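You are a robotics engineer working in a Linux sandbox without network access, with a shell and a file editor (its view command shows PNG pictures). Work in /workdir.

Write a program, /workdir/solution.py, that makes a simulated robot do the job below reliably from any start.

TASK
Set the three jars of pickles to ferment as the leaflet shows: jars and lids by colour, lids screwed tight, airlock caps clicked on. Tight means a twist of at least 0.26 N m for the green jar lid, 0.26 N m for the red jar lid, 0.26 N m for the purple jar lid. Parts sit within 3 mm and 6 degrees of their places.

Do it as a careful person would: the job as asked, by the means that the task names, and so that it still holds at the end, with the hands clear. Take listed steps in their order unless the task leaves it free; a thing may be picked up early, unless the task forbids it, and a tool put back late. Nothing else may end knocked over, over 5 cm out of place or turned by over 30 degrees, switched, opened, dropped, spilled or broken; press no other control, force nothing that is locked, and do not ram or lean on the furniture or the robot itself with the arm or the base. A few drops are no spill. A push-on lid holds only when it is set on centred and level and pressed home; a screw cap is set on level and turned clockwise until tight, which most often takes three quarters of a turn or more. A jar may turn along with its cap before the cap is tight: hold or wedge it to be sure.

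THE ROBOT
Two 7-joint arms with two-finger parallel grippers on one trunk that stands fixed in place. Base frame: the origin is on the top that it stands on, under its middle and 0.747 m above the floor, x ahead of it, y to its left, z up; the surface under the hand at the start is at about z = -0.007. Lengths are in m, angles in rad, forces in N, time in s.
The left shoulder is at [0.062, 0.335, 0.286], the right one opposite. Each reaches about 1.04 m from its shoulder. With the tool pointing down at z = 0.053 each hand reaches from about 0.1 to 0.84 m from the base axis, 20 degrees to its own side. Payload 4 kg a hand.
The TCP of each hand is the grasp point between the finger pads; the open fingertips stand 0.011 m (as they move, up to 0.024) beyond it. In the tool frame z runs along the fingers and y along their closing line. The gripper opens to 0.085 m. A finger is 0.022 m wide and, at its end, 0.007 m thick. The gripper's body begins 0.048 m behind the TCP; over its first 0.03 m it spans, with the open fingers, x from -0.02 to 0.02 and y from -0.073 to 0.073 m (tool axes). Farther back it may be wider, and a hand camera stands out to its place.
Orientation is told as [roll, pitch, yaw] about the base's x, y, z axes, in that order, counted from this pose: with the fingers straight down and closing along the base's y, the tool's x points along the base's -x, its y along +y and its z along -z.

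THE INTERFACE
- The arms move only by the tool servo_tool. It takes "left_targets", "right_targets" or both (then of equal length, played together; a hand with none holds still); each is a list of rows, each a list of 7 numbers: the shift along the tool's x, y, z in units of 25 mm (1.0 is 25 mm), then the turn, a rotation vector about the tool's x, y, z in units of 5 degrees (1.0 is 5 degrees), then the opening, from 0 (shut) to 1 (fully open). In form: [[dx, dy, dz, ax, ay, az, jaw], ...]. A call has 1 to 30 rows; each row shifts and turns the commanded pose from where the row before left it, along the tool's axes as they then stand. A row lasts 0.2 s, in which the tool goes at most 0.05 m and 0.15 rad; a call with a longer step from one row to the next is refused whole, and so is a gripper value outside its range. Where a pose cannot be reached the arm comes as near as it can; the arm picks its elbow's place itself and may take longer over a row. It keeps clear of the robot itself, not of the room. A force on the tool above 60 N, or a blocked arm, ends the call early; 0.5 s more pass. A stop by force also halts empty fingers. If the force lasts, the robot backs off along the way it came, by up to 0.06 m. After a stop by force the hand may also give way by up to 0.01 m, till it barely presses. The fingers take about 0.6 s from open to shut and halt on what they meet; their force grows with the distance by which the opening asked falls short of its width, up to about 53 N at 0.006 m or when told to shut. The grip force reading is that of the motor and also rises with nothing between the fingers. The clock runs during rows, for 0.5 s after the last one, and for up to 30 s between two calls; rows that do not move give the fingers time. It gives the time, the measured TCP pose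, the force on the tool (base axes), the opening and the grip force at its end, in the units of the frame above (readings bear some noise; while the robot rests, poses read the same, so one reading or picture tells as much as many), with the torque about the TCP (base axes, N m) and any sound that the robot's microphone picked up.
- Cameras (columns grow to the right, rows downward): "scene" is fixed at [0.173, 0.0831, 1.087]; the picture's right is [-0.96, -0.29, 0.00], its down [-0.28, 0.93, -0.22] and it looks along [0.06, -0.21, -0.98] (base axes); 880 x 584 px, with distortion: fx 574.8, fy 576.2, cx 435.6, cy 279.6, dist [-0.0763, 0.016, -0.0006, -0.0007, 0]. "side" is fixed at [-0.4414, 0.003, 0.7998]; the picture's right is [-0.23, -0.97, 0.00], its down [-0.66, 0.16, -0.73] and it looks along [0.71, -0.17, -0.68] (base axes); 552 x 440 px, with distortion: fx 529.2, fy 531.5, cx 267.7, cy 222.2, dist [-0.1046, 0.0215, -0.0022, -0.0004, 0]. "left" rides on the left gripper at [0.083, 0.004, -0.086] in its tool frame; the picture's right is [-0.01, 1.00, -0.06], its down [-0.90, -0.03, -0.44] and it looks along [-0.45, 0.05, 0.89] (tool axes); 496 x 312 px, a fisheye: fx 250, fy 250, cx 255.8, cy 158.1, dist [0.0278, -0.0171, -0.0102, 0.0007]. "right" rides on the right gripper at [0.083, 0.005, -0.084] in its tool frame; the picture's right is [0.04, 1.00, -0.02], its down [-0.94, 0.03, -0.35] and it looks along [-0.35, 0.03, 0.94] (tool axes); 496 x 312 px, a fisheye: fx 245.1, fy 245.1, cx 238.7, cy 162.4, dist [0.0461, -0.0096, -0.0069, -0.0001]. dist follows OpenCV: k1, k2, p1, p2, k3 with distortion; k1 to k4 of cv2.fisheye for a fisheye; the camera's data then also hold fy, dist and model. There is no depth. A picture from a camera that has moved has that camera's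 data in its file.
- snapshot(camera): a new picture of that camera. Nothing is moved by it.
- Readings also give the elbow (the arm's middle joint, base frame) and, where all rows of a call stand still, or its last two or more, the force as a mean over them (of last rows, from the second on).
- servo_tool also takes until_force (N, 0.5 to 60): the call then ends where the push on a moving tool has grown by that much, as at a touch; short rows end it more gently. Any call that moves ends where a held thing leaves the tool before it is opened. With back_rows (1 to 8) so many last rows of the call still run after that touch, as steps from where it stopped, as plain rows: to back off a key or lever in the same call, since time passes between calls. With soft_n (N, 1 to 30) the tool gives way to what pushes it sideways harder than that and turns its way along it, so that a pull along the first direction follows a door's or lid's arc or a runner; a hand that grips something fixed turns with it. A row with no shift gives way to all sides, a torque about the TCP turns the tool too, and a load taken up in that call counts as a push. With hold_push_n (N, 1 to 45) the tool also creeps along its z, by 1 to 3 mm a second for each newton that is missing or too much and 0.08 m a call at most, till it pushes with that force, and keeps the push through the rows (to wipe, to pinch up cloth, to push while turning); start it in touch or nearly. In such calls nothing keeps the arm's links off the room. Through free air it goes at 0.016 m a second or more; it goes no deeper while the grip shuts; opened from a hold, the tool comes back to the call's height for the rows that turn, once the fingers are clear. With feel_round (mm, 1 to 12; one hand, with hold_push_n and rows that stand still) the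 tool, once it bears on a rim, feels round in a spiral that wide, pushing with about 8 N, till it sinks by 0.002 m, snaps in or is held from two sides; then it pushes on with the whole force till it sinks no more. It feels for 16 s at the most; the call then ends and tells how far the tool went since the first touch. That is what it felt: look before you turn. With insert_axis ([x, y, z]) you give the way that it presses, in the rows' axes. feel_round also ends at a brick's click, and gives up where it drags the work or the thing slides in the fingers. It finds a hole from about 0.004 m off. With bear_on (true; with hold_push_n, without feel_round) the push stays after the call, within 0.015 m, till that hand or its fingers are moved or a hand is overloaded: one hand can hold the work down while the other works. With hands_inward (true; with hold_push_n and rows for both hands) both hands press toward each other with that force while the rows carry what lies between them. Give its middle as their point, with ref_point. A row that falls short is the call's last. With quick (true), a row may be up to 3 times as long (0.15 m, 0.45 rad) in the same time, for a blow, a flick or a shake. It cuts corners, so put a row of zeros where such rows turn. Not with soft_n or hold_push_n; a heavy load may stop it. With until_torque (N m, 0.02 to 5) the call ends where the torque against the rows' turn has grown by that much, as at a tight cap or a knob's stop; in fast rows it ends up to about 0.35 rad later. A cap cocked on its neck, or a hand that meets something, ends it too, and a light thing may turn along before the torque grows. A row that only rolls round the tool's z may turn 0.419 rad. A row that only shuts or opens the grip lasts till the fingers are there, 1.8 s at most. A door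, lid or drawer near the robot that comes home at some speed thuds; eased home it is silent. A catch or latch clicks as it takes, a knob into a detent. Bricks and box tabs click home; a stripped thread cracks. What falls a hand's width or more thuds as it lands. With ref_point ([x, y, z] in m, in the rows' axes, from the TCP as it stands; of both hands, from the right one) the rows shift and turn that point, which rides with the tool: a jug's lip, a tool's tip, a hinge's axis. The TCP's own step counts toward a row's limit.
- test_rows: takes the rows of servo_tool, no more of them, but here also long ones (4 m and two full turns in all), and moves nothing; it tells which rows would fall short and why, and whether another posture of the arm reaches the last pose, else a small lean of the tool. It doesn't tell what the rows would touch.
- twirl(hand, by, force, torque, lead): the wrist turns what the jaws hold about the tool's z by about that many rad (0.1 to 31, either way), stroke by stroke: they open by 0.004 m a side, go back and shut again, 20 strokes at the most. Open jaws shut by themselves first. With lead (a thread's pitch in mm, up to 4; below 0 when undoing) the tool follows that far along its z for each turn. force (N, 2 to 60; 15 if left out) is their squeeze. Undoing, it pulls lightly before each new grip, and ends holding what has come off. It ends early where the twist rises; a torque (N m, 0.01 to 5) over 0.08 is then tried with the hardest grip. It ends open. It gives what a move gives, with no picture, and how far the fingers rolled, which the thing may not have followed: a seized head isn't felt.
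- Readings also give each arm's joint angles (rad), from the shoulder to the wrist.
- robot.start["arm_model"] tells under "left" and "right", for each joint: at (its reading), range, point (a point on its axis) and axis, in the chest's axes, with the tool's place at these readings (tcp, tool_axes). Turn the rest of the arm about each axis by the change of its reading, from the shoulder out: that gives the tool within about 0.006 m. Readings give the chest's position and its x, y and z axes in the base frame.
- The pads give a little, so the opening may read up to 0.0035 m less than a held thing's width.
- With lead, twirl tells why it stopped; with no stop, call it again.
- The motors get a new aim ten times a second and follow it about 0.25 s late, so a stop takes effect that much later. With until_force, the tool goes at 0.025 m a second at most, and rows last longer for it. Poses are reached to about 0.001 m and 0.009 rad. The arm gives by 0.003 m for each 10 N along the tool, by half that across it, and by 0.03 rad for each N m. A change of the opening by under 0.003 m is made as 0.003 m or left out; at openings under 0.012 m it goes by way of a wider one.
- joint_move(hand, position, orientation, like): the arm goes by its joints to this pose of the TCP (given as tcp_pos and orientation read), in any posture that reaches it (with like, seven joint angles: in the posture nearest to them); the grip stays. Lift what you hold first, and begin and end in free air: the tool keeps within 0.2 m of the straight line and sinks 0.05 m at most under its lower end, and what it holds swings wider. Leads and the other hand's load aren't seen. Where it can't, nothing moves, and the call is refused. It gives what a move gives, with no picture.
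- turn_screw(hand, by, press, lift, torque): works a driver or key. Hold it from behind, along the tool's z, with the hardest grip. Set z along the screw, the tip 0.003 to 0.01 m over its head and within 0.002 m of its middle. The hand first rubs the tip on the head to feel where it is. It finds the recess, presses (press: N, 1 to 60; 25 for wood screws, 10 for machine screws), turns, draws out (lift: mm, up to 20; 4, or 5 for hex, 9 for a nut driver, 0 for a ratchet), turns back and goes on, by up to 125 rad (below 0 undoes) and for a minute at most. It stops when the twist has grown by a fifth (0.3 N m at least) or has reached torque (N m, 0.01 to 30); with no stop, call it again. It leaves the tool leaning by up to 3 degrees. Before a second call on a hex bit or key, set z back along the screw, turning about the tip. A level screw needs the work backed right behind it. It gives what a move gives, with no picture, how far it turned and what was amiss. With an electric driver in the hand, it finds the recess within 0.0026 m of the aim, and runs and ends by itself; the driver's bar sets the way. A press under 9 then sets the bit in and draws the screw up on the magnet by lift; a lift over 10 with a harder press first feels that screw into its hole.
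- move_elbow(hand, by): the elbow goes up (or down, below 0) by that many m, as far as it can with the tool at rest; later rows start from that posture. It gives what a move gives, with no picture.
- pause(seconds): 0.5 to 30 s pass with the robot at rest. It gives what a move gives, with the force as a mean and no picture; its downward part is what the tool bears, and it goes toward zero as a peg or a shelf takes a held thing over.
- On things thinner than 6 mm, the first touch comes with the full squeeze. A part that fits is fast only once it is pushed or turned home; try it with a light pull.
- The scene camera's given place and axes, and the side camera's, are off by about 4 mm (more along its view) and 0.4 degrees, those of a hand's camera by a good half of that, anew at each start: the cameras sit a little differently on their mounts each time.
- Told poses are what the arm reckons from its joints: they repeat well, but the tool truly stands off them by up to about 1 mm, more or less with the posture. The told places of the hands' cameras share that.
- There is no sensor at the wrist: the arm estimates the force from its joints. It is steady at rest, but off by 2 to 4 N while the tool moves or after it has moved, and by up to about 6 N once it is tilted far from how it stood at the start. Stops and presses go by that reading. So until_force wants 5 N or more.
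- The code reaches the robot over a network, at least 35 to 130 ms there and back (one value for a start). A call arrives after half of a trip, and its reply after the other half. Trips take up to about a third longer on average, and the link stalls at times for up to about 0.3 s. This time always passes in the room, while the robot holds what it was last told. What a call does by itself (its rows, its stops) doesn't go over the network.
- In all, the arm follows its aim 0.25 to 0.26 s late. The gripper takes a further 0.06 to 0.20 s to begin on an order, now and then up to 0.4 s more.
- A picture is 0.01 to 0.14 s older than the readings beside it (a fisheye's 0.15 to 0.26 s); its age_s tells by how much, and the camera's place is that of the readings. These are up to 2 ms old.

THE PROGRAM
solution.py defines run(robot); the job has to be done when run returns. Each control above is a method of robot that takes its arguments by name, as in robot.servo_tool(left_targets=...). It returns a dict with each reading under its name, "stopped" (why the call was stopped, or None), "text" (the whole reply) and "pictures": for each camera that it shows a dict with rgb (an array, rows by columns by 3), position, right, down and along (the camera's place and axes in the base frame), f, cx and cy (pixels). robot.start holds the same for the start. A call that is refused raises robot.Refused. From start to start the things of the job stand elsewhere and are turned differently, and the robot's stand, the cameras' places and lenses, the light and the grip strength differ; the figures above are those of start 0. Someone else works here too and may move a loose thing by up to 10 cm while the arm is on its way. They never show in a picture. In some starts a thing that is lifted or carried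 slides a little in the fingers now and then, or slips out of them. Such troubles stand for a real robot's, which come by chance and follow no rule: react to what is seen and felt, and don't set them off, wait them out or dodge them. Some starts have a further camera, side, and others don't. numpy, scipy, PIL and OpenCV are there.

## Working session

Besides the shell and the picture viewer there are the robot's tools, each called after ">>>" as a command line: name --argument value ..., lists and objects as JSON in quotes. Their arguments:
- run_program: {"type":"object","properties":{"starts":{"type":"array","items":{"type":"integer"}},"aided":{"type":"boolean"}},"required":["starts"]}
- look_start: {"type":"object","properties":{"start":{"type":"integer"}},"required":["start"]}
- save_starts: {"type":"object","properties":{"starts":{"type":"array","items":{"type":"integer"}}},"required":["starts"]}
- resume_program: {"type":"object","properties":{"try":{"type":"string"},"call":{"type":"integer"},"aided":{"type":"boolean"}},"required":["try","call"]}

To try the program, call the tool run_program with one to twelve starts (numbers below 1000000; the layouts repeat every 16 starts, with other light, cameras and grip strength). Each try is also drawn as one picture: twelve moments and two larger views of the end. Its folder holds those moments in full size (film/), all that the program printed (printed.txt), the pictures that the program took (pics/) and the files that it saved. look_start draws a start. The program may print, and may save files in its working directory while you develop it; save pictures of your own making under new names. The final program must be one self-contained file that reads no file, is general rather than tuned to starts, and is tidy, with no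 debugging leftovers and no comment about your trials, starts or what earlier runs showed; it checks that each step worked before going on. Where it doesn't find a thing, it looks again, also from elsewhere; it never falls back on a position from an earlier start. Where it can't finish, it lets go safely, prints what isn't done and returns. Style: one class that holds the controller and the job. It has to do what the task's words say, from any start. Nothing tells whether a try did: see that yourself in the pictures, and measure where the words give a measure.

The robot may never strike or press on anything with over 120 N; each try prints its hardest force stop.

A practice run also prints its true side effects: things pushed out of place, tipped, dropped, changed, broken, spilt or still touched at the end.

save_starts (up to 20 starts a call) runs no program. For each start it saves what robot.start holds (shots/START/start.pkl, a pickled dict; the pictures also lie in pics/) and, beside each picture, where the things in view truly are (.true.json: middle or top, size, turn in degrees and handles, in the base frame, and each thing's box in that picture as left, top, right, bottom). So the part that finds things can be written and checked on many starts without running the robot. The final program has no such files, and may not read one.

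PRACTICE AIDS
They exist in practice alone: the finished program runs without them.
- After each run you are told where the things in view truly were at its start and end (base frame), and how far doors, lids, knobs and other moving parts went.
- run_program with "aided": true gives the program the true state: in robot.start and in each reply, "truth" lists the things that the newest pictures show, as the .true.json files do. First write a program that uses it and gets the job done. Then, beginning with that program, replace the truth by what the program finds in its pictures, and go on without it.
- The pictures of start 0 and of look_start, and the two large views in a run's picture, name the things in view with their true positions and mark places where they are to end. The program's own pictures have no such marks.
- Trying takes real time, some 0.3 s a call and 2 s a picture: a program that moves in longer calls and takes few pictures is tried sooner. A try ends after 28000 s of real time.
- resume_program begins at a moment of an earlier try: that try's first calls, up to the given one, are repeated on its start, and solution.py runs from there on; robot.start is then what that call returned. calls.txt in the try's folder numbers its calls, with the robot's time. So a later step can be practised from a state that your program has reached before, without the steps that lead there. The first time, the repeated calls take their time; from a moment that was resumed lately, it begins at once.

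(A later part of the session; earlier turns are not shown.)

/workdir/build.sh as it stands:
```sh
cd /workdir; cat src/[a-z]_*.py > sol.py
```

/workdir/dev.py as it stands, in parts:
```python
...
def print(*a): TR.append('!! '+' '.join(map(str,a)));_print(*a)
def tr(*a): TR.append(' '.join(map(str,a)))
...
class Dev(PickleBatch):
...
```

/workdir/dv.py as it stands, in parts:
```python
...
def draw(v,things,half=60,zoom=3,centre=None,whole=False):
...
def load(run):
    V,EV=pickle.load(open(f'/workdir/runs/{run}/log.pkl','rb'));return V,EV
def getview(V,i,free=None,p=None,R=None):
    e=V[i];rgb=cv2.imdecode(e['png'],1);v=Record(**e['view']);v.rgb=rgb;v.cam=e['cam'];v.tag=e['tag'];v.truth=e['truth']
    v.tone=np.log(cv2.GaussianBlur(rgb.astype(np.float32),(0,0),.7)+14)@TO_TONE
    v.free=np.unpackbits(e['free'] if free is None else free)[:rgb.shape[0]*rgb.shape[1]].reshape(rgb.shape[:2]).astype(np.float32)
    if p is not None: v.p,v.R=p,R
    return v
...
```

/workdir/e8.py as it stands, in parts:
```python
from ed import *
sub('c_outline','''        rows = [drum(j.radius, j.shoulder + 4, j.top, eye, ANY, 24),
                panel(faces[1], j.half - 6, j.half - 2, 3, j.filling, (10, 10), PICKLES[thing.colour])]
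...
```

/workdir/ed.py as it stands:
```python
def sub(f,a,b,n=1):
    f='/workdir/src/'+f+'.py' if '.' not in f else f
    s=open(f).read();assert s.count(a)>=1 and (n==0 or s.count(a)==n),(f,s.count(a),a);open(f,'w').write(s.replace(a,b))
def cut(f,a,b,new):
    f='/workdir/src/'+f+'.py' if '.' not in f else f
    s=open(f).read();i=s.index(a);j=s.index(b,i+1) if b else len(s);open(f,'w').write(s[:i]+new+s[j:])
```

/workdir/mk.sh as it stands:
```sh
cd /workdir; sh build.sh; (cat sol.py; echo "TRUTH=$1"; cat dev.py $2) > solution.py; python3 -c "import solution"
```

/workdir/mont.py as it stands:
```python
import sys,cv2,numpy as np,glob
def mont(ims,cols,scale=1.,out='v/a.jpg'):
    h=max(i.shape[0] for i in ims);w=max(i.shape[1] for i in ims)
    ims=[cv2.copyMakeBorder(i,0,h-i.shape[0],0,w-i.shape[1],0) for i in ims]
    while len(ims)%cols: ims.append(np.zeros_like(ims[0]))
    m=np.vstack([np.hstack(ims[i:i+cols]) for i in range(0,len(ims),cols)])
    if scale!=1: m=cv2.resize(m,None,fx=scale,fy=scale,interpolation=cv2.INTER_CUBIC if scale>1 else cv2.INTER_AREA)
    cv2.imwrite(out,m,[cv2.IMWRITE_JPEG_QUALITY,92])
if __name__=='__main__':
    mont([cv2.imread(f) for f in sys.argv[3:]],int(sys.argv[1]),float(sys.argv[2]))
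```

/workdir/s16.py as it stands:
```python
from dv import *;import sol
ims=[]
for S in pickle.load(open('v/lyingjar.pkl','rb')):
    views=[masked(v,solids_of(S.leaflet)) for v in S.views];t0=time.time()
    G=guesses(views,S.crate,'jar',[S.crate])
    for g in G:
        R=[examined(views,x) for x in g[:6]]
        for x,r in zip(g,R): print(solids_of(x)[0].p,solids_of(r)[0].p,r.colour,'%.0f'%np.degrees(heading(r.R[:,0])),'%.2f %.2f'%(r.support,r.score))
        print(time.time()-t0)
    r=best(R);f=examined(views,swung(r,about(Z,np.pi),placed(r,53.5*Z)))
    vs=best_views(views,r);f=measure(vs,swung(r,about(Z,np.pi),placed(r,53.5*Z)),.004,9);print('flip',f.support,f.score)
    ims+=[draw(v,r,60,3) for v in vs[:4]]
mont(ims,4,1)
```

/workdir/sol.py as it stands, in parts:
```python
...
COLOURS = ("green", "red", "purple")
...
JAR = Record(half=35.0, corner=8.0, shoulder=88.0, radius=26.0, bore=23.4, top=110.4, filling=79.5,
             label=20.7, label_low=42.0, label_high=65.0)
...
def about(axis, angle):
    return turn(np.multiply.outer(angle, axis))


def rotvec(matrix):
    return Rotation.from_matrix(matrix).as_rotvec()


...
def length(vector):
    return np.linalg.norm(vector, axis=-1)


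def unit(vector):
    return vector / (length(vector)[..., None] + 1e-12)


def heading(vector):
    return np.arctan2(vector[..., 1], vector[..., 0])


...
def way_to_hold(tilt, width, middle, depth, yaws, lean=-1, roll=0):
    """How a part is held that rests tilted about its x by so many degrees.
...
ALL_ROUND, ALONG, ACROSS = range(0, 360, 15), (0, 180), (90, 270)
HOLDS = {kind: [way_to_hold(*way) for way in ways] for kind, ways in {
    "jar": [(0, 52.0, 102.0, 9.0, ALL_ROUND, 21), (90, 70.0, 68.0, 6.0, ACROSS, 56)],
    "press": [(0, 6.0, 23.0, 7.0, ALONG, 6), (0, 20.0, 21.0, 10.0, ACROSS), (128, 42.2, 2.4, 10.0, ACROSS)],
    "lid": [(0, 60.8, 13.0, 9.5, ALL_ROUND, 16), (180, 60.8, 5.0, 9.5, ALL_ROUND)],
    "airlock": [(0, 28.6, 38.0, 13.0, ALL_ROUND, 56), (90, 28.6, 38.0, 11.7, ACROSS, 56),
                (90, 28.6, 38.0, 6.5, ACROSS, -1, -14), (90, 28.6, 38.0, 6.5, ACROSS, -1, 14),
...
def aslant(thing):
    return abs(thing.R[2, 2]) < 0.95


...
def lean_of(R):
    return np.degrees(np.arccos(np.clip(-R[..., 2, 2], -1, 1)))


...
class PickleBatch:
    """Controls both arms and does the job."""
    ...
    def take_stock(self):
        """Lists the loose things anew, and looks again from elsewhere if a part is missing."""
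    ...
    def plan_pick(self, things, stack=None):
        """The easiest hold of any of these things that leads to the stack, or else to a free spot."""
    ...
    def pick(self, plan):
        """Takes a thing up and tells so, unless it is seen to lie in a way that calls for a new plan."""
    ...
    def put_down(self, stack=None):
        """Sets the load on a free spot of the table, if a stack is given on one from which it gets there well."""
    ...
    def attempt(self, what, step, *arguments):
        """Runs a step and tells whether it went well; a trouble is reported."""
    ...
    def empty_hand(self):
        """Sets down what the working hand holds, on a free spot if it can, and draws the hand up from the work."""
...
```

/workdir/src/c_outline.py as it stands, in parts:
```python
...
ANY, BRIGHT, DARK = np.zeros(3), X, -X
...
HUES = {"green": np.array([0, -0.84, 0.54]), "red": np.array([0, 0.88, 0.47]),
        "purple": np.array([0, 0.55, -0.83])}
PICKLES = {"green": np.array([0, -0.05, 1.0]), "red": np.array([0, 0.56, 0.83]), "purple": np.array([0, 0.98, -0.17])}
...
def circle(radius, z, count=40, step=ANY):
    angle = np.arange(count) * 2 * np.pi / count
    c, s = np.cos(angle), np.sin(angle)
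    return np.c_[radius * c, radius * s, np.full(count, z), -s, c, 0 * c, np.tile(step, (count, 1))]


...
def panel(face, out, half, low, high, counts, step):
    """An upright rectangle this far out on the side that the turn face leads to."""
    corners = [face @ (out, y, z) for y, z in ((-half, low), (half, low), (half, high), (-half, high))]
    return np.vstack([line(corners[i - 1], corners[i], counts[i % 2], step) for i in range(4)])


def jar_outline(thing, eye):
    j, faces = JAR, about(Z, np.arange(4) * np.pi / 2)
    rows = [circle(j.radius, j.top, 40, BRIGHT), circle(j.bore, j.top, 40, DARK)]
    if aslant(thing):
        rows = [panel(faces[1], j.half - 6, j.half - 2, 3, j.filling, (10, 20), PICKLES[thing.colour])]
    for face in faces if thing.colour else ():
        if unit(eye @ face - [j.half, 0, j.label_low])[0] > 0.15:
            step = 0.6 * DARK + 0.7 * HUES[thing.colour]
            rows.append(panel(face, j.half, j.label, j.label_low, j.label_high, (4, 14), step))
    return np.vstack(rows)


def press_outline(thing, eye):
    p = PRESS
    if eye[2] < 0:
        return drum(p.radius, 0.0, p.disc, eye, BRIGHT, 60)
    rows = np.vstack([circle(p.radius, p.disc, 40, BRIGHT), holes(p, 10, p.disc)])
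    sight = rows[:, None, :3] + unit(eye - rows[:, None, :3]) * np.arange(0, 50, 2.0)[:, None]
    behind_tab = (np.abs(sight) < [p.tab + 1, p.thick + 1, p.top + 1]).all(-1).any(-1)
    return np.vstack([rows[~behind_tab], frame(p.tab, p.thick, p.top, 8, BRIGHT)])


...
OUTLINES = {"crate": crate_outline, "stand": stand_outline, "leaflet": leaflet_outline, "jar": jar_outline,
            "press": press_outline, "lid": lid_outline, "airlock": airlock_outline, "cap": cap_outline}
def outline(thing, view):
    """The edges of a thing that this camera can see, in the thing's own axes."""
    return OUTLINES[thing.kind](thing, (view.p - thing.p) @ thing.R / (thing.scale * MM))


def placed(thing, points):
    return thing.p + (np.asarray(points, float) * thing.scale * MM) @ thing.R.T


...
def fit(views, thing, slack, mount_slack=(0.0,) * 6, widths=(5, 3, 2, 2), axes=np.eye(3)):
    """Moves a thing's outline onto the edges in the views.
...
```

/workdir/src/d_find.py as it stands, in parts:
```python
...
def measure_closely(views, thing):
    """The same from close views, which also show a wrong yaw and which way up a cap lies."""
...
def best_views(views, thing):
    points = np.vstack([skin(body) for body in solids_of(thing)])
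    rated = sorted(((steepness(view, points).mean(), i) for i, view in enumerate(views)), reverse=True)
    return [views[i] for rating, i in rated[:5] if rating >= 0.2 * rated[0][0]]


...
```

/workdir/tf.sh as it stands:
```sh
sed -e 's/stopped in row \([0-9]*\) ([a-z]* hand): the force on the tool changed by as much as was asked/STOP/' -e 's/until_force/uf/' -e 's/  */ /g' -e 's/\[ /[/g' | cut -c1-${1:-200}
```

```bash
cd /workdir && export OMP_NUM_THREADS=1; cat > s18.py <<'EOF'
from dv import *
V,EV=load('018_start59');ims=[];out=[]
for k in (5,16):
    e=EV[k];vs=[getview(V,*x) for x in e[2]];out.append((vs,e[3]))
    ims+=[draw(v,e[3],half=120,zoom=2) for v in vs]
pickle.dump(out,open('v/lyingclose.pkl','wb'))
mont(ims,2,1)
EOF
python3 s18.py
```

```text
(no output)
```

View /workdir/v/a.jpg

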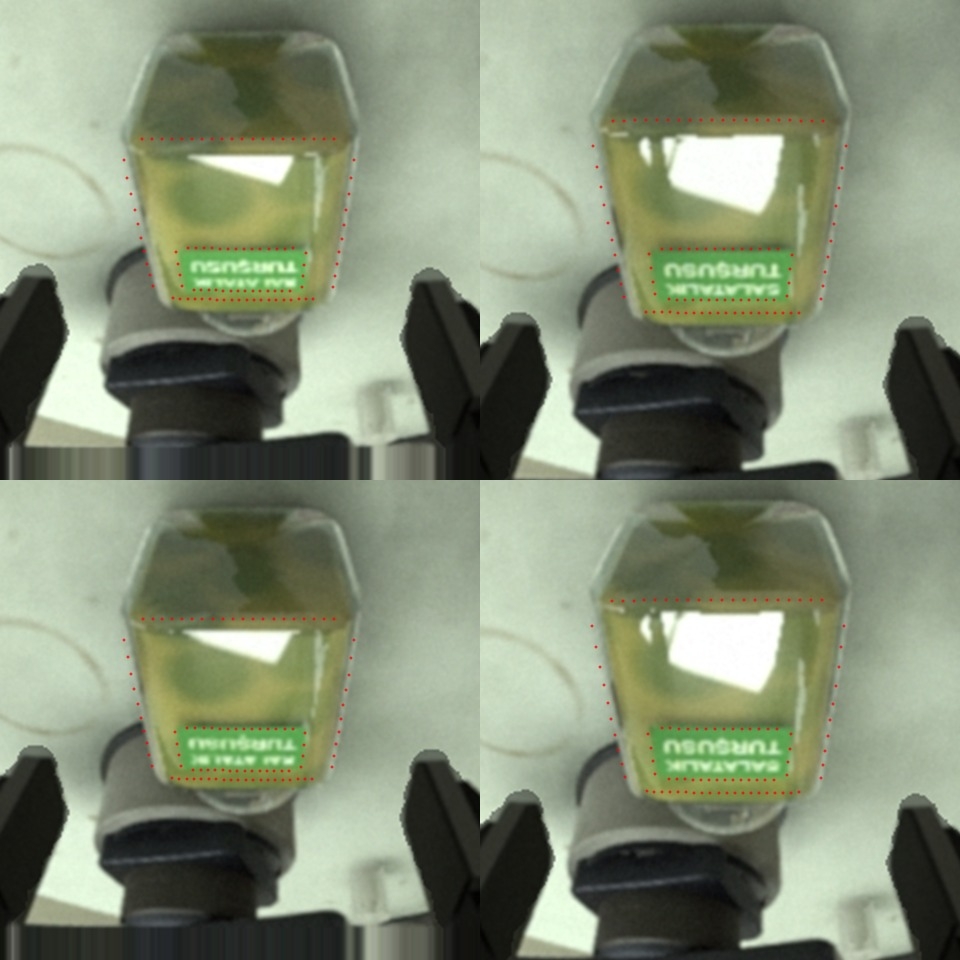

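```bash
cd /workdir && export OMP_NUM_THREADS=1; python3 - <<'EOF'
from ed import *
sub('c_outline','''        rows = [panel(faces[1], j.half - 6, j.half - 2, 3, j.filling, (10, 20), PICKLES[thing.colour])]
''','''        filling = panel(faces[1], j.half - 6, j.half - 2, 3, j.filling, (10, 20), PICKLES[thing.colour])
        rows = [filling] if length(eye) > 260 else []
''')
sub('c_outline','''    for face in faces if thing.colour else ():
        if unit(eye @ face - [j.half, 0, j.label_low])[0] > 0.15:
            step = 0.6 * DARK + 0.7 * HUES[thing.colour]
            rows.append(panel(face, j.half, j.label, j.label_low, j.label_high, (4, 14), step))
''','''    facing = unit(eye @ faces - [j.half, 0, j.label_low])[:, 0]
    for face in faces[facing >= (0.15 if rows else min(facing.max(), 0.15))] if thing.colour else ():
        step = 0.6 * DARK + 0.7 * HUES[thing.colour]
        rows.append(panel(face, j.half, j.label, j.label_low, j.label_high, (4, 14), step))
''')
EOF
sh mk.sh 0; python3 - <<'EOF'
from dv import *
for vs,t in pickle.load(open('v/lyingclose.pkl','rb')):
    r=measure_closely(vs,t);print(r.support,r.score,(r.p-t.p)*1e3,np.degrees(heading(r.R[:,0])),[length(v.p-t.p) for v in vs])
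EOF
sed -n 70,80p runs/018_start59/trace.txt | sh tf.sh 120
```

```text
0.5408610856474058 0.529747556789544 [2.756 6.193 0.035] -18.993875951400554 [np.float64(0.15121171673830922), np.float64(0.14149213152408552)]
0.5740870596407793 0.48810948087671985 [3.55  7.39  0.031] -18.793087558663718 [np.float64(0.15125745862045697), np.float64(0.14163532064235085)]
 found None press [310.5 -212.9 6.6] tilt[45.1 0.3] yaw90.3 sc0.929 su0.82 se1.00 score0.51
 found None stand [596.3 -334. 5.5] tilt[0. 0.] yaw117.2 sc0.929 su0.79 se0.95 score0.68
 found None airlock [596. -333.4 28.1] tilt[0. 0.] yaw-44.0 sc0.929 su0.91 se1.00 score0.75
 found None airlock [468.6 -241.9 22.5] tilt[0. 0.] yaw-44.0 sc0.929 su0.86 se0.93 score0.64
 found None airlock [66.6 -154.4 22.5] tilt[-0. -0.] yaw-44.0 sc0.929 su0.54 se1.00 score0.24
PICK jar green [74.9 145.2 28.8] right lean15/105 cost7.8 DETOUR
 111 t910.5 servo r [715.7 -259.2 241.5] F [-1. 0.9 -0.2] w85.1
 112 t913.2 joint r [406.7 29.8 220.5] F [0.7 1.8 -0.2] w85.1 dq0.01
 113 t915.7 joint r [65.6 122.3 100.9] F [0.7 2.3 0.6] w85.1 dq0.02
 116 t917.6 servo r [60.2 103.3 101. ] F [0.2 3. -0.3] w85.1
 measure 5 [29, 30] jar [57.7 93.7 28.8] tilt[-16. -55.] yaw-16.2 sc0.929 su0.28 se1.00 moved [-2.9 -2.3 -0. ]
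```

```bash
cd /workdir && export OMP_NUM_THREADS=1; cat > s19.py <<'EOF'
from dv import *
from scipy.optimize import minimize
C=pickle.load(open('v/lyingclose.pkl','rb'));t=C[0][1]
V,EV=load('018_start59');far=[]
for e in [e for e in EV if e[0]=='detect'][:5]: far+=best_views([getview(V,i,None,p,R) for i,p,R in e[1]],t)[:3]
close=C[0][0]+C[1][0];pickle.dump((far,close,t),open('v/lj.pkl','wb'))
EOF
python3 s19.py; cat > s20.py <<'EOF'
from dv import *
far,close,t=pickle.load(open('v/lj.pkl','rb'))
face=about(Z,np.pi/2)
for half,h in ((20.7,11.5),(21.5,11),(21.5,10.5),(22,10.5),(22,10)):
    OUTLINES['jar']=lambda th,eye:panel(face,35,half,53.5-h,53.5+h,(8,14),.6*DARK+.7*HUES['green'])
    r=fit(far+close*2,t,[.005,.005,.005,.1,.1,.1,0],widths=(6,5,4,3,2,2),axes=t.R)
    print(half,h,'%.2f'%r.support,(placed(r,[0,35,53.5])-placed(t,[0,35,53.5]))@t.R*1e3,np.degrees(rotvec(t.R.T@r.R)),['%.2f'%fit([v],r,[1e-5]+[0]*6,widths=(2,)).support for v in close])
mont([draw(v,r,40,5) for v in far[:6]+close[:2]],4,1)
EOF
python3 s20.py
```

```text
20.7 11.5 0.68 [ 0.55   0.243 -0.615] [-4.771  2.02   0.92 ] ['0.81', '0.82', '0.78', '0.86']
21.5 11 0.61 [ 0.494  0.101 -0.532] [-7.346  1.936  1.191] ['0.51', '0.72', '0.47', '0.63']
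21.5 10.5 0.60 [ 0.578  0.193 -0.686] [-10.226   1.595   0.992] ['0.51', '0.74', '0.45', '0.64']
22 10.5 0.59 [-0.876  0.294 -0.749] [-10.286   1.313   0.676] ['0.61', '0.64', '0.60', '0.68']
22 10 0.56 [-0.92   0.313 -0.825] [-13.383   2.594   2.359] ['0.61', '0.61', '0.61', '0.68']
```

View /workdir/v/a.jpg

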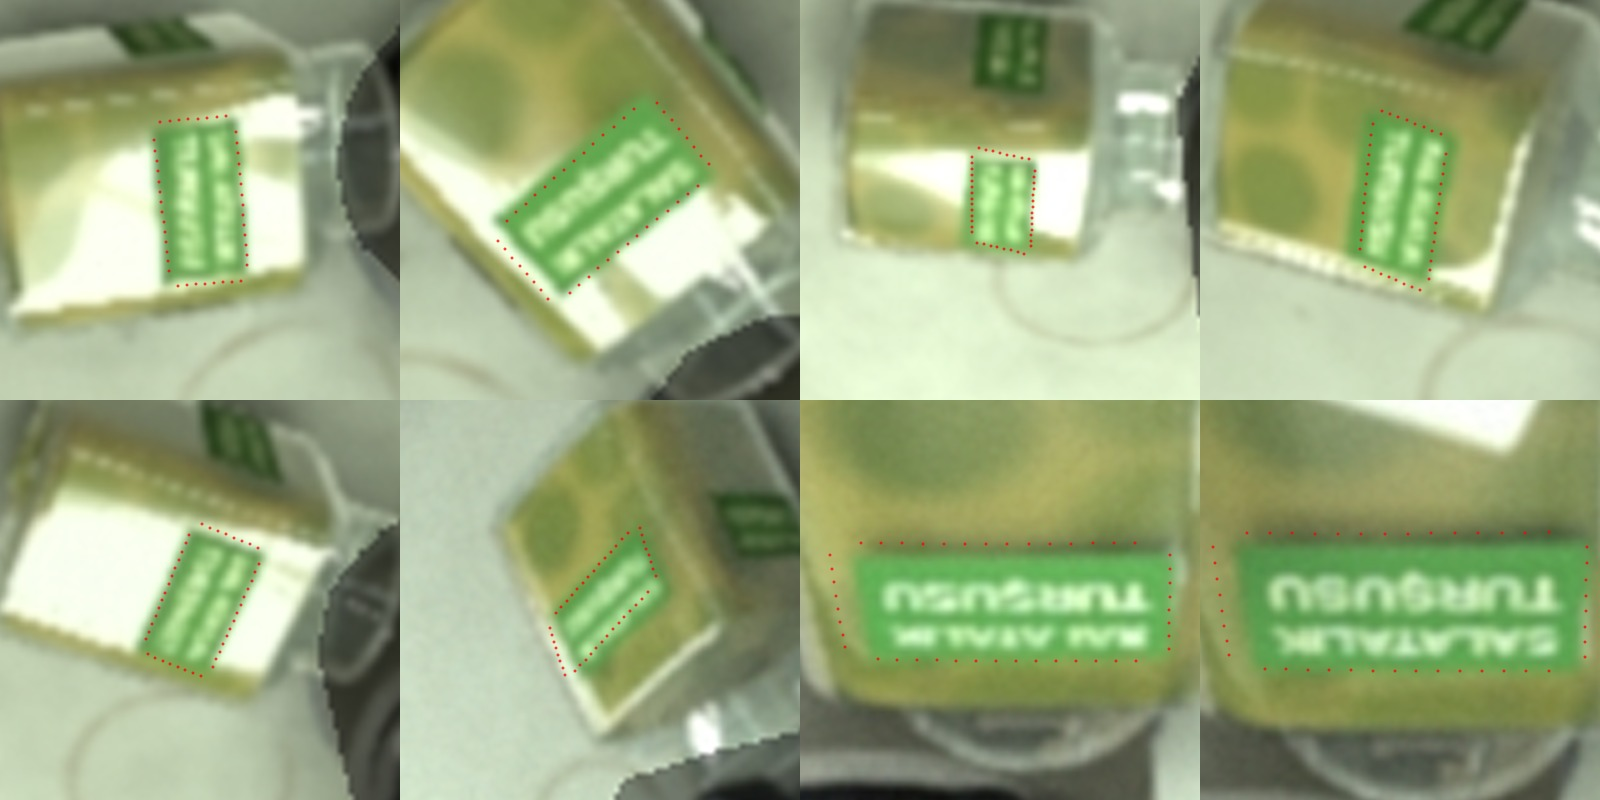

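```bash
cd /workdir && export OMP_NUM_THREADS=1; python3 - <<'EOF'
from ed import *
cut('c_outline','def jar_outline','def press_outline','''def jar_outline(thing, eye):
    j, faces = JAR, about(Z, np.arange(4) * np.pi / 2)
    label = j.half, j.label, j.label_low, j.label_high
    if aslant(thing):
        rows = [panel(faces[1], *label, (10, 20), HUES[thing.colour])]
        if length(eye) > 260:
            rows.append(panel(faces[1], j.half - 6, j.half - 2, 3, j.filling, (10, 20), PICKLES[thing.colour]))
        return np.vstack(rows)
    rows = [circle(j.radius, j.top, 40, BRIGHT), circle(j.bore, j.top, 40, DARK)]
    for face in faces if thing.colour else ():
        if unit(eye @ face - [j.half, 0, j.label_low])[0] > 0.15:
            rows.append(panel(face, *label, (4, 14), 0.6 * DARK + 0.7 * HUES[thing.colour]))
    return np.vstack(rows)


''')
EOF
sh build.sh; python3 - <<'EOF'
from dv import *
for vs,t in pickle.load(open('v/lyingclose.pkl','rb')):
    r=measure_closely(vs,t);print(r.support,r.score,(r.p-t.p)*1e3,np.degrees(heading(r.R[:,0])),[length(v.p-t.p) for v in vs])
EOF
python3 s16.py | grep -v "0.037\]"
cat > x_lay.py <<'EOF'

_prepare=PickleBatch.prepare
def prepare(s):
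    _prepare(s);s.take_stock()
    def lay(colour):
        things=[t for t in s.loose if t.kind=='jar' and t.colour==colour]
        keep=HOLDS['jar'];HOLDS['jar']=[way_to_hold(0,70,68,6,ALONG+ACROSS)]
        go=s.grasp_options;s.grasp_options=lambda *a:[o for o in go(*a) if 42<lean_of(o.R)<52]
        global ticks;tk=ticks;ticks=lambda r,st:np.array([-45,45]) if r==55 else tk(r,st)
        plan=s.plan_pick(things);HOLDS['jar']=keep;del s.grasp_options;ticks=tk
        if not s.pick(plan): return
        h=s.hand;spin=max(about(Z,np.arange(4)*np.pi/2),key=lambda Q:-(h.load.R@Q)[2,1])
        h.load.R=h.load.R@spin;h.outline.R=h.outline.R@spin;h.load.hold=h.outline.hold=keep[1]
        s.put_down()
    for c in COLOURS:
        if not s.attempt('lay '+c,lay,c): s.empty_hand();s.take_stock()
    tr('FLIPPED',s.robot.n)
    s.unsure=True
Dev.prepare=prepare
_install=PickleBatch.install
def install(s,kind,*a):
    if kind=='lid': raise KeyError('enough')
    return _install(s,kind,*a)
Dev.install=install
EOF
sh mk.sh 0 x_lay.py
```

```text
0.9300102200856498 0.6912020404980239 [-0.247 -0.465  0.033] -18.03133412250137 [np.float64(0.15121171673830922), np.float64(0.14149213152408552)]
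0.9290172134809143 0.6945835357430388 [ 0.398  0.307 -0.021] -17.96775963833785 [np.float64(0.15125745862045697), np.float64(0.14163532064235085)]
2.9513609409332275
[0.32  0.199 0.029] [0.326 0.199 0.029] purple 34 0.23 0.05
[0.079 0.103 0.029] [0.062 0.106 0.029] green -19 0.56 0.28
[0.382 0.061 0.029] [0.385 0.056 0.029] red 162 0.22 0.06
[ 0.95  -0.127  0.029] [ 0.897 -0.087  0.029] green -146 0.00 0.00
[ 0.45  -0.169  0.029] [ 0.461 -0.165  0.029] red 47 0.22 0.05
[ 0.325 -0.039  0.029] [ 0.307 -0.024  0.029] red -44 0.20 0.04
6.579716682434082
flip 0.5368071083291194 0.4474221663531371
2.520562171936035
[0.32  0.199 0.029] [0.317 0.213 0.029] purple -149 0.26 0.07
[0.38  0.058 0.029] [0.394 0.06  0.029] red -167 0.21 0.07
[0.07  0.105 0.029] [0.062 0.106 0.029] green -19 0.67 0.38
[ 0.941 -0.118  0.029] [ 0.942 -0.06   0.029] green -146 0.07 0.00
[0.074 0.433 0.029] [0.038 0.439 0.029] red -145 0.33 0.04
[ 0.325 -0.022  0.029] [ 0.311 -0.022  0.029] red -42 0.19 0.03
5.949810743331909
flip 0.54877740420832 0.48103246975064895
```

>>> run_program --starts '[60,61,66]' --aided true

```text
start 60: the program ran to its end; ended at 1044 s after 577 calls; force stops 0; side effects: none; picture: runs/019_start60/film.png
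truly, at the start (base frame, m): cucumber pickle jar middle [0.177, -0.085, 0.045], turned -57.0 degrees; pickle press middle [0.203, -0.336, 0.006], turned 23.0 degrees; airlock middle [0.496, -0.358, 0.025], turned 69.0 degrees; pepper pickle jar middle [0.123, 0.168, 0.045], turned -137.0 degrees; pickle press middle [0.351, -0.46, 0.006], turned -170.0 degrees; airlock middle [0.545, -0.392, 0.025], turned -103.0 degrees; cabbage pickle jar middle [0.434, 0.036, 0.045], turned -9.0 degrees; pickle press middle [0.45, -0.426, 0.006], turned -3.0 degrees; airlock middle [0.559, -0.572, 0.019], turned 147.0 degrees; green jar lid middle [0.247, -0.2, 0.006], turned -14.0 degrees; airlock cap middle [0.621, -0.261, -0.002], turned 63.0 degrees; red jar lid middle [0.319, -0.243, 0.006], turned 17.0 degrees; airlock cap middle [0.574, -0.313, -0.002], turned 118.0 degrees; purple jar lid middle [0.327, -0.343, 0.006], turned -44.0 degrees; airlock cap middle [0.768, -0.402, -0.002], turned -149.0 degrees; airlock stand middle [0.545, -0.392, 0.002], turned -35.0 degrees
truly, at the end (base frame, m): cucumber pickle jar middle [0.293, -0.088, 0.053], turned 45.0 degrees; pickle press middle [0.432, -0.224, 0.089], turned -44.0 degrees; airlock middle [0.496, -0.358, 0.025], turned 69.0 degrees; pepper pickle jar middle [0.362, -0.156, 0.053], turned -134.0 degrees; pickle press middle [0.294, -0.088, 0.089], turned -44.0 degrees; airlock middle [0.545, -0.392, 0.025], turned -103.0 degrees; cabbage pickle jar middle [0.432, -0.224, 0.053], turned 136.0 degrees; pickle press middle [0.363, -0.156, 0.089], turned -44.0 degrees; airlock middle [0.559, -0.572, 0.019], turned 147.0 degrees; green jar lid middle [0.247, -0.2, 0.006], turned -14.0 degrees; airlock cap middle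 [0.621, -0.261, -0.002], turned 63.0 degrees; red jar lid middle [0.319, -0.243, 0.006], turned 17.0 degrees; airlock cap middle [0.574, -0.313, -0.002], turned 118.0 degrees; purple jar lid middle [0.327, -0.343, 0.006], turned -44.0 degrees; airlock cap middle [0.768, -0.402, -0.002], turned -149.0 degrees; airlock stand middle [0.545, -0.392, 0.002], turned -35.0 degrees
purple jar, jar: it is not where it was
Traceback (most recent call last):
  File "solution.py", line 1724, in run
    try: job.work()
         ~~~~~~~~^^
  File "solution.py", line 1648, in work
    self.attempt(f"{stack.colour} jar, {kind}", self.install, kind, stack, go > 0)
    ~~~~~~~~~~~~^^^^^^^^^^^^^^^^^^^^^^^^^^^^^^^^^^^^^^^^^^^^^^^^^^^^^^^^^^^^^^^^^^
  File "solution.py", line 1609, in attempt
    step(*arguments)
    ~~~~^^^^^^^^^^^^
  File "solution.py", line 1756, in install
    if kind=='lid': raise KeyError('enough')
                    ^^^^^^^^^^^^^^^^^^^^^^^^
KeyError: 'enough'

parts [2, 2, 2] calls 577 pics 129 cpu 147

start 61: the program ran to its end; ended at 1514 s after 838 calls; force stops 0; side effects: none; picture: runs/019_start61/film.png
truly, at the start (base frame, m): cucumber pickle jar middle [0.075, 0.207, 0.049], turned -48.0 degrees; pickle press middle [0.116, -0.141, 0.01], turned 131.0 degrees; airlock middle [0.409, -0.321, 0.023], turned -125.0 degrees; pepper pickle jar middle [0.209, 0.175, 0.049], turned -19.0 degrees; pickle press middle [0.203, -0.374, 0.01], turned -110.0 degrees; airlock middle [0.535, -0.246, 0.023], turned 62.0 degrees; cabbage pickle jar middle [0.132, 0.087, 0.049], turned 122.0 degrees; pickle press middle [0.365, -0.215, 0.01], turned 8.0 degrees; airlock middle [0.469, -0.351, 0.023], turned 1.0 degrees; green jar lid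 middle [0.25, -0.075, 0.01], turned -40.0 degrees; airlock cap middle [0.492, -0.157, 0.002], turned -35.0 degrees; red jar lid middle [0.289, 0.108, 0.01], turned -101.0 degrees; airlock cap middle [0.56, -0.208, 0.002], turned -38.0 degrees; purple jar lid middle [0.243, -0.257, 0.01], turned 9.0 degrees; airlock cap middle [0.64, -0.368, 0.002], turned -22.0 degrees; pickle batch leaflet middle [0.61, 0.002, 0.12], turned -58.0 degrees
truly, at the end (base frame, m): cucumber pickle jar middle [0.266, 0.012, 0.056], turned -131.0 degrees; pickle press middle [0.339, -0.051, 0.092], turned 139.0 degrees; airlock middle [0.409, -0.321, 0.023], turned -125.0 degrees; pepper pickle jar middle [0.339, -0.051, 0.056], turned -41.0 degrees; pickle press middle [0.412, -0.113, 0.092], turned 139.0 degrees; airlock middle [0.535, -0.246, 0.023], turned 62.0 degrees; cabbage pickle jar middle [0.412, -0.113, 0.056], turned 49.0 degrees; pickle press middle [0.266, 0.013, 0.092], turned -41.0 degrees; airlock middle [0.469, -0.351, 0.023], turned 1.0 degrees; green jar lid middle [0.25, -0.075, 0.01], turned -40.0 degrees; airlock cap middle [0.492, -0.157, 0.002], turned -35.0 degrees; red jar lid middle [0.289, 0.108, 0.01], turned -101.0 degrees; airlock cap middle [0.56, -0.208, 0.002], turned -38.0 degrees; purple jar lid middle [0.25, -0.26, 0.01], turned 4.0 degrees; airlock cap middle [0.64, -0.368, 0.002], turned -22.0 degrees; pickle batch leaflet middle [0.61, 0.002, 0.12], turned -58.0 degrees
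lay green: no hand can take it
lay red: the spot is not free
setting the jar down: the spot is not free
setting the jar down: the spot is not free
setting the jar down: the spot is not free
getting ready: the hand did not get there
lay green: no hand can take it
lay red: no hand can take it
lay purple: it is not where it was
purple jar, press: stopped (left hand): the held thing left the tool; the commanded pose is now the measured one
Traceback (most recent call last):
  File "solution.py", line 1724, in run
    try: job.work()
         ~~~~~~~~^^
  File "solution.py", line 1648, in work
    self.attempt(f"{stack.colour} jar, {kind}", self.install, kind, stack, go > 0)
    ~~~~~~~~~~~~^^^^^^^^^^^^^^^^^^^^^^^^^^^^^^^^^^^^^^^^^^^^^^^^^^^^^^^^^^^^^^^^^^
  File "solution.py", line 1609, in attempt
    step(*arguments)
    ~~~~^^^^^^^^^^^^
  File "solution.py", line 1756, in install
    if kind=='lid': raise KeyError('enough')
                    ^^^^^^^^^^^^^^^^^^^^^^^^
KeyError: 'enough'

parts [2, 2, 2] calls 838 pics 210 cpu 371

start 66: the program ran to its end; ended at 920 s after 533 calls; force stops 0; side effects: none; picture: runs/019_start66/film.png
truly, at the start (base frame, m): cucumber pickle jar middle [0.156, 0.134, 0.05], turned -41.0 degrees; pickle press middle [0.5, 0.078, 0.009], turned -173.0 degrees; airlock middle [0.512, -0.324, 0.03], turned 18.0 degrees; pepper pickle jar middle [0.09, 0.066, 0.05], turned 128.0 degrees; pickle press middle [0.259, -0.212, 0.009], turned 75.0 degrees; airlock middle [0.559, -0.365, 0.03], turned -176.0 degrees; cabbage pickle jar middle [0.298, 0.143, 0.05], turned -173.0 degrees; pickle press middle [0.148, -0.06, 0.009], turned -115.0 degrees; airlock middle [0.512, -0.576, 0.024], turned 103.0 degrees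; green jar lid middle [0.225, -0.142, 0.01], turned 137.0 degrees; airlock cap middle [0.541, -0.276, 0.001], turned 91.0 degrees; red jar lid middle [0.368, -0.393, 0.01], turned -31.0 degrees; airlock cap middle [0.62, -0.316, 0.001], turned -76.0 degrees; purple jar lid middle [0.358, -0.26, 0.01], turned 58.0 degrees; airlock cap middle [0.715, -0.429, 0.001], turned 30.0 degrees; airlock stand middle [0.559, -0.365, 0.005], turned -41.0 degrees
truly, at the end (base frame, m): cucumber pickle jar middle [0.333, -0.042, 0.058], turned -49.0 degrees; pickle press middle [0.333, -0.041, 0.096], turned 132.0 degrees; airlock middle [0.512, -0.324, 0.03], turned 18.0 degrees; pepper pickle jar middle [0.401, -0.118, 0.058], turned 41.0 degrees; pickle press middle [0.401, -0.118, 0.096], turned 131.0 degrees; airlock middle [0.559, -0.365, 0.03], turned -176.0 degrees; cabbage pickle jar middle [0.466, -0.194, 0.058], turned -138.0 degrees; pickle press middle [0.467, -0.194, 0.096], turned -49.0 degrees; airlock middle [0.512, -0.576, 0.024], turned 103.0 degrees; green jar lid middle [0.225, -0.142, 0.01], turned 137.0 degrees; airlock cap middle [0.541, -0.276, 0.001], turned 91.0 degrees; red jar lid middle [0.368, -0.393, 0.01], turned -31.0 degrees; airlock cap middle [0.62, -0.316, 0.001], turned -76.0 degrees; purple jar lid middle [0.358, -0.26, 0.01], turned 58.0 degrees; airlock cap middle [0.715, -0.429, 0.001], turned 30.0 degrees; airlock stand middle [0.559, -0.365, 0.005], turned -41.0 degrees
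lay red: it is not where it was
Traceback (most recent call last):
  File "solution.py", line 1724, in run
    try: job.work()
         ~~~~~~~~^^
  File "solution.py", line 1648, in work
    self.attempt(f"{stack.colour} jar, {kind}", self.install, kind, stack, go > 0)
    ~~~~~~~~~~~~^^^^^^^^^^^^^^^^^^^^^^^^^^^^^^^^^^^^^^^^^^^^^^^^^^^^^^^^^^^^^^^^^^
  File "solution.py", line 1609, in attempt
    step(*arguments)
    ~~~~^^^^^^^^^^^^
  File "solution.py", line 1756, in install
    if kind=='lid': raise KeyError('enough')
                    ^^^^^^^^^^^^^^^^^^^^^^^^
KeyError: 'enough'

parts [2, 2, 2] calls 533 pics 128 cpu 173
```

```bash
cd /workdir && for r in 60 66 61; do echo == $r; grep -E "PICK jar|^!!|FLIPPED|found .* jar.*tilt(9|8)|SLID|short.*(insert|put_down)|LOAD jar" runs/019_start$r/trace.txt | sed -e 's/ sc0.[0-9]*//' -e 's/yaw[-0-9.]*//g' | sh tf.sh 150 | head -52; done
```

```text
== 60
PICK jar green [176.9 -84.6 -6.9] right lean45/45 cost10.4 DETOUR
 LOAD jar [176.9 -84.4 45.4] tilt[-0.1 -0. ] su0.66 se1.00 | err[-0.1 -0.4 0.4] tilt0 
 LOAD jar [231.8 -48.5 116.8] tilt[-0.2 -0.1] su0.66 se1.00 | err[-0.2 -0.5 0.8] tilt0 
 LOAD jar [403.7 -647.5 105.2] tilt[-28.5 -49.7] su0.66 se1.00 | err[-0.3 -0.5 0.2] tilt89 
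 short 0.4 put_down
PICK jar red [122.8 168.2 -7.3] right lean45/45 cost10.3 DETOUR
 LOAD jar [122.8 167.4 45.1] tilt[0.2 0.2] su0.99 se1.00 | err[-0.2 -0.6 0.1] tilt0 
 LOAD jar [168.2 119. 116.7] tilt[0.3 0.3] su0.99 se1.00 | err[0.2 -0. -0.3] tilt0 
 LOAD jar [178.9 117.2 105.4] tilt[57.3 0.3] su0.99 se1.00 | err[-0.1 0.2 0.4] tilt90 
 short 0.7 put_down
PICK jar purple [433.6 35.5 -7.1] right lean45/45 cost10.3 DETOUR
 LOAD jar [434.5 35.3 45.2] tilt[0.1 -0.1] su0.63 se1.00 | err[0.5 -0.7 0.2] tilt0 
 LOAD jar [369.6 44.4 116.8] tilt[0.3 -0.1] su0.63 se1.00 | err[0.6 -0.6 -0.2] tilt0 
 LOAD jar [364.5 31.1 104.8] tilt[28.7 -49.6] su0.63 se1.00 | err[-0.5 0.1 -1.2] tilt90 
 short -0.4 put_down
FLIPPED 194
 found red jar [180.5 117.4 26.1] tilt[57.3 0.1] su0.76 se0.97 | err[0.5 -0.6 0.1] tilt90 score0.58
 found green jar [404.1 -646.4 25.9] tilt[-27.1 -50.5] su0.72 se1.00 | err[0.1 1.6 -0.1] tilt90 score0.37
 found purple jar [366.5 30. 26. ] tilt[29.3 -49.2] su0.67 se0.73 | err[0.5 -1. 0. ] tilt90 score0.31
PICK jar green [428.9 -600.3 25.9] right lean50/40 cost4.9 direct
 LOAD jar [405.8 -644. 25.9] tilt[-26.7 -50.7] su0.67 se1.00 | err[1.8 4. -0.1] tilt90 
 LOAD jar [373.2 -706.5 90.3] tilt[-26.7 -50.7] su0.67 se1.00 | err[2.2 4.5 0.3] tilt90 
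 LOAD jar [241.4 -40.9 112.4] tilt[0.2 -0.1] su0.67 se1.00 | err[-0.6 -0.9 -4.6] tilt1 
 LOAD jar [293.1 -89.6 88.3] tilt[0.1 -0.1] su0.67 se1.00 | err[0.1 -0.6 -4.7] tilt1 
 short -3.8 insert
PICK jar red [128.2 117.4 26.1] right lean45/45 cost4.7 direct
 LOAD jar [181. 117.4 26.1] tilt[57.3 0.1] su0.96 se1.00 | err[1. -0.6 0.1] tilt90 
 LOAD jar [239.5 117.5 90.6] tilt[57.3 0.1] su0.96 se1.00 | err[1.5 -0.5 0.6] tilt90 
 LOAD jar [312.4 -107.9 187.8] tilt[-0.2 0.3] su0.96 se1.00 | err[-0.6 0.1 1.8] tilt0 
 LOAD jar [362.1 -156.1 88.5] tilt[-0. 0.] su0.96 se1.00 | err[0.1 -0.1 1.5] tilt0 
 short 1.5 insert
PICK jar purple [339.7 75. 26. ] right lean45/45 cost4.9 direct
!! purple jar, jar: it is not where it was
 found purple jar [431.2 74.2 26.3] tilt[28.7 -49.6] su0.62 se0.89 | err[1.2 -0.8 0.3] tilt90 score0.32
PICK jar purple [404.9 119.5 26.3] left lean0/90 cost7.2 DETOUR
 LOAD jar [430.3 74.3 26.5] tilt[28.4 -49.8] su0.84 se1.00 | err[0.3 -0.7 0.5] tilt90 
 LOAD jar [429.9 74.5 93.9] tilt[28.4 -49.8] su0.84 se1.00 | err[-0.1 -0.5 0.9] tilt90 
 LOAD jar [46.2 -155.5 105.5] tilt[49.6 28.7] su0.84 se1.00 | err[0.2 -0.5 1.5] tilt90 
 short 0.9 put_down
PICK jar purple [2. -181.5 25.7] right lean45/45 cost5.1 direct
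 LOAD jar [46.6 -155.9 25.8] tilt[49.8 28.4] su0.55 se1.00 | err[-0.4 -0.9 -0.2] tilt90 
 LOAD jar [97.6 -126.9 90.7] tilt[49.8 28.3] su0.55 se1.00 | err[-1.4 -0.9 0.7] tilt90 
 LOAD jar [482. -272.7 112.9] tilt[0. 0.1] su0.55 se1.00 | err[-0. 0.3 -1.1] tilt0 
 LOAD jar [431.5 -224. 88.4] tilt[0. 0.1] su0.55 se1.00 | err[-0.5 0. -0.6] tilt0 
 short -1.1 insert
 short 0.0 insert
 short -0.2 insert
 short 0.0 put_down
 short 0.5 insert
!! Traceback (most recent call last):
== 66
PICK jar green [155.9 135.1 -4.6] right lean45/45 cost12.2 DETOUR
 LOAD jar [158.9 134.9 50.2] tilt[0.1 0. ] su0.99 se1.00 | err[2.9 -0.1 0.2] tilt0 
 LOAD jar [210.7 89.8 124.3] tilt[0.1 0. ] su0.99 se1.00 | err[2.7 -0.2 0.3] tilt0 
 LOAD jar [347.6 -548.6 109.5] tilt[-49.5 -28.8] su0.99 se1.00 | err[-0.4 -1.6 0.5] tilt90 
 short 0.3 put_down
PICK jar red [89.9 67.1 -4.2] right lean45/45 cost10.5 DETOUR
!! lay red: it is not where it was
 found green jar [348.5 -547.5 30. ] tilt[-48.8 -30.1] su0.70 se0.73 | err[0.5 0.5 0. ] tilt90 score0.35
PICK jar purple [298.5 144.4 -4.2] left lean45/45 cost10.5 DETOUR
 LOAD jar [298.2 144.7 50.6] tilt[0.2 0.1] su0.63 se1.00 | err[0.2 1.7 0.6] tilt0 
 LOAD jar [306.7 77.2 125.3] tilt[0.2 0. ] su0.63 se1.00 | err[-0.3 1.2 0.3] tilt0 
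 LOAD jar [133. -160.5 109.4] tilt[57.3 0.2] su0.63 se1.00 | err[0. 0.5 -1.6] tilt90 
 short -1.2 put_down
FLIPPED 221
 found purple jar [134.5 -160.7 30.1] tilt[57.3 1.3] su0.60 se0.97 | err[0.5 0.3 0.1] tilt90 score0.30
 found purple jar [134.5 -160.4 30.3] tilt[57.3 1.3] su0.58 se0.93 | err[0.5 0.6 0.3] tilt90 score0.30
 found green jar [348.5 -547.3 29.9] tilt[-47.5 -32. ] su0.66 se0.49 | err[0.5 0.7 -0.1] tilt90 score0.28
PICK jar green [393.9 -516.7 29.9] right lean50/40 cost4.9 direct
 LOAD jar [352.4 -545.8 29.9] tilt[-47.7 -31.7] su0.60 se1.00 | err[4.4 2.2 -0.1] tilt90 
 LOAD jar [291.9 -586.4 96.7] tilt[-47.7 -31.8] su0.60 se1.00 | err[3.9 1.6 0.7] tilt90 
 LOAD jar [379.9 -94.1 118. ] tilt[-0.1 -0.1] su0.60 se1.00 | err[1.9 -1.1 -6. ] tilt3 
 LOAD jar [334. -41.9 95. ] tilt[-0.1 -0.1] su0.60 se1.00 | err[2. -0.9 -6. ] tilt3 
 short -5.0 insert
PICK jar red [21.4 139.9 -4.3] right lean0/0 cost0.2 direct
 LOAD jar [22.7 138.4 50.5] tilt[0. 0.2] su0.91 se1.00 | err[0.7 0.4 0.5] tilt0 
 LOAD jar [22.9 138.3 93.4] tilt[0. 0.2] su0.91 se1.00 | err[0.9 0.3 0.4] tilt0 
 LOAD jar [353.9 -64.2 193.6] tilt[0.1 -0.1] su0.91 se1.00 | err[0.9 -0.2 0.6] tilt0 
 SLID [-0.1 -0. -2.1] [0. 0. 0.] jar [400.6 -118.2 96.6] tilt[0. 0.] su0.91 se1.00 | err[0.6 -0.2 2.6] tilt0 
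 short 2.6 insert
 short 2.6 insert 18
PICK jar purple [79.8 -161.6 30.3] right lean40/50 cost4.9 direct
 LOAD jar [135.4 -161. 30.3] tilt[57.3 1.9] su0.67 se1.00 | err[1.4 -0. 0.3] tilt90 
 LOAD jar [187.3 -158.8 97.2] tilt[57.3 1.9] su0.67 se1.00 | err[2.3 0.2 0.2] tilt90 
 LOAD jar [513.4 -245.6 118. ] tilt[-0.2 0.2] su0.67 se1.00 | err[1.4 -0.6 -0. ] tilt1 
 LOAD jar [467. -193.8 94.5] tilt[-0.1 0.2] su0.67 se1.00 | err[2. -0.8 0.5] tilt1 
 short 1.1 insert
 short -0.1 insert
 short -0.5 insert
 short -0.2 insert
!! Traceback (most recent call last):
== 61
!! lay green: no hand can take it
PICK jar red [209.3 175.1 -3.2] right lean45/45 cost10.3 DETOUR
 LOAD jar [209.6 175.3 48.9] tilt[-0. 0.1] su0.99 se1.00 | err[1.6 0.3 -0.1] tilt0 
 LOAD jar [271.8 153.9 119.8] tilt[-0. 0.2] su0.99 se1.00 | err[0.8 -0.1 -0.2] tilt0 
 LOAD jar [407.3 -534.7 109.3] tilt[-28.5 -49.7] su0.99 se1.00 | err[0.3 -1.7 5.3] tilt82 
 short 10.5 put_down
!! lay red: the spot is not free
 LOAD jar [254.9 234.1 109.1] tilt[49.7 -28.6] su0.99 se1.00 | err[0.9 0.1 5.1] tilt81 
 short 10.4 put_down
!! setting the jar down: the spot is not free
 LOAD jar [294.2 -436.5 109.3] tilt[-28.4 -49.8] su0.99 se1.00 | err[0.2 -1.5 4.3] tilt81 
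 short 10.6 put_down
!! setting the jar down: the spot is not free
 LOAD jar [517.9 -417.1 109. ] tilt[49.7 28.6] su0.99 se1.00 | err[0.9 0.9 5. ] tilt82 
 short 10.9 put_down
!! setting the jar down: the spot is not free
!! getting ready: the hand did not get there
 found red jar [515.8 -420.5 28.3] tilt[49.7 28.5] su0.64 se0.98 | err[1.8 0.5 -0.7] tilt90 score0.50
!! lay green: no hand can take it
 found red jar [515.2 -421.4 28.8] tilt[50.1 27.8] su0.67 se0.83 | err[1.2 -0.4 -0.2] tilt90 score0.44
!! lay red: no hand can take it
 found red jar [514.1 -421.2 28.7] tilt[50.3 27.5] su0.58 se0.84 | err[0.1 -0.2 -0.3] tilt90 score0.34
PICK jar purple [132.8 86.7 -4. ] right lean45/45 cost10.5 DETOUR
!! lay purple: it is not where it was
 found red jar [517.5 -420.1 28. ] tilt[50.5 27. ] su0.64 se0.99 | err[3.5 0.9 -1. ] tilt90 score0.53
FLIPPED 504
 found red jar [515.2 -422. 28.4] tilt[49.5 28.8] su0.54 se0.82 | err[1.2 -1. -0.6] tilt90 score0.27
PICK jar green [75.8 207.4 -4.5] right lean15/15 cost1.0 direct
 LOAD jar [76.2 207.8 47.4] tilt[-0.1 0. ] su0.94 se1.00 | err[0.2 0.8 -1.6] tilt0 
 LOAD jar [69.9 201.4 86.5] tilt[-0.2 0.2] su0.94 se1.00 | err[-0.1 0.4 -1.5] tilt0 
 LOAD jar [319.3 -32.2 115.2] tilt[0.1 -0.1] su0.94 se1.00 | err[0.3 -0.2 -0.8] tilt0 
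 LOAD jar [266.9 11.3 90.3] tilt[0.1 -0.1] su0.94 se1.00 | err[0.9 -0.7 -1.7] tilt0 
 short 0.3 insert
PICK jar red [470.4 -448.1 28.4] right lean40/50 cost5.0 direct
 LOAD jar [509.5 -423.4 28.3] tilt[49.8 28.3] su0.62 se1.00 | err[-4.5 -2.4 -0.7] tilt90 
 LOAD jar [551.7 -399.4 91.7] tilt[49.8 28.3] su0.62 se1.00 | err[-4.3 -2.4 -1.3] tilt90 
 LOAD jar [392.8 -95.6 115.1] tilt[0.2 0.1] su0.62 se1.00 | err[-1.2 1.4 -4.9] tilt0 
 LOAD jar [338.8 -50.7 89.9] tilt[0.2 0.1] su0.62 se1.00 | err[-0.2 1.3 -5.1] tilt0 
 short -3.7 insert
PICK jar purple [132.5 86.9 -4.5] right lean0/0 cost0.1 direct
 LOAD jar [131.6 86.2 47.4] tilt[0.1 -0.1] su0.85 se1.00 | err[-0.4 0.2 -1.6] tilt0 
 LOAD jar [131.5 86.8 89.5] tilt[0.2 -0. ] su0.85 se1.00 | err[-0.5 -0.2 -1.5] tilt0 
 LOAD jar [356.9 -66.7 174.5] tilt[-0.2 -0.1] su0.85 se1.00 | err[-0.1 1.3 -1.5] tilt0 
 LOAD jar [410.5 -112.3 89.7] tilt[0. 0.] su0.85 se1.00 | err[-0.5 0.7 -1.3] tilt0 
 short 0.0 insert
 short 1.6 insert
 short 1.3 insert
!! purple jar, press: stopped (left hand): the held thing left the tool; the commanded pose is now the measured one
 SLID [0.1 -0.2 4.5] [0. 0. 0.] press [357.3 -67.5 145.9] tilt[0.1 -0.1] su0.91 se1.00 | err[0.3 0.5 -0.1] tilt0 
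 short 1.4 insert
!! Traceback (most recent call last):
```

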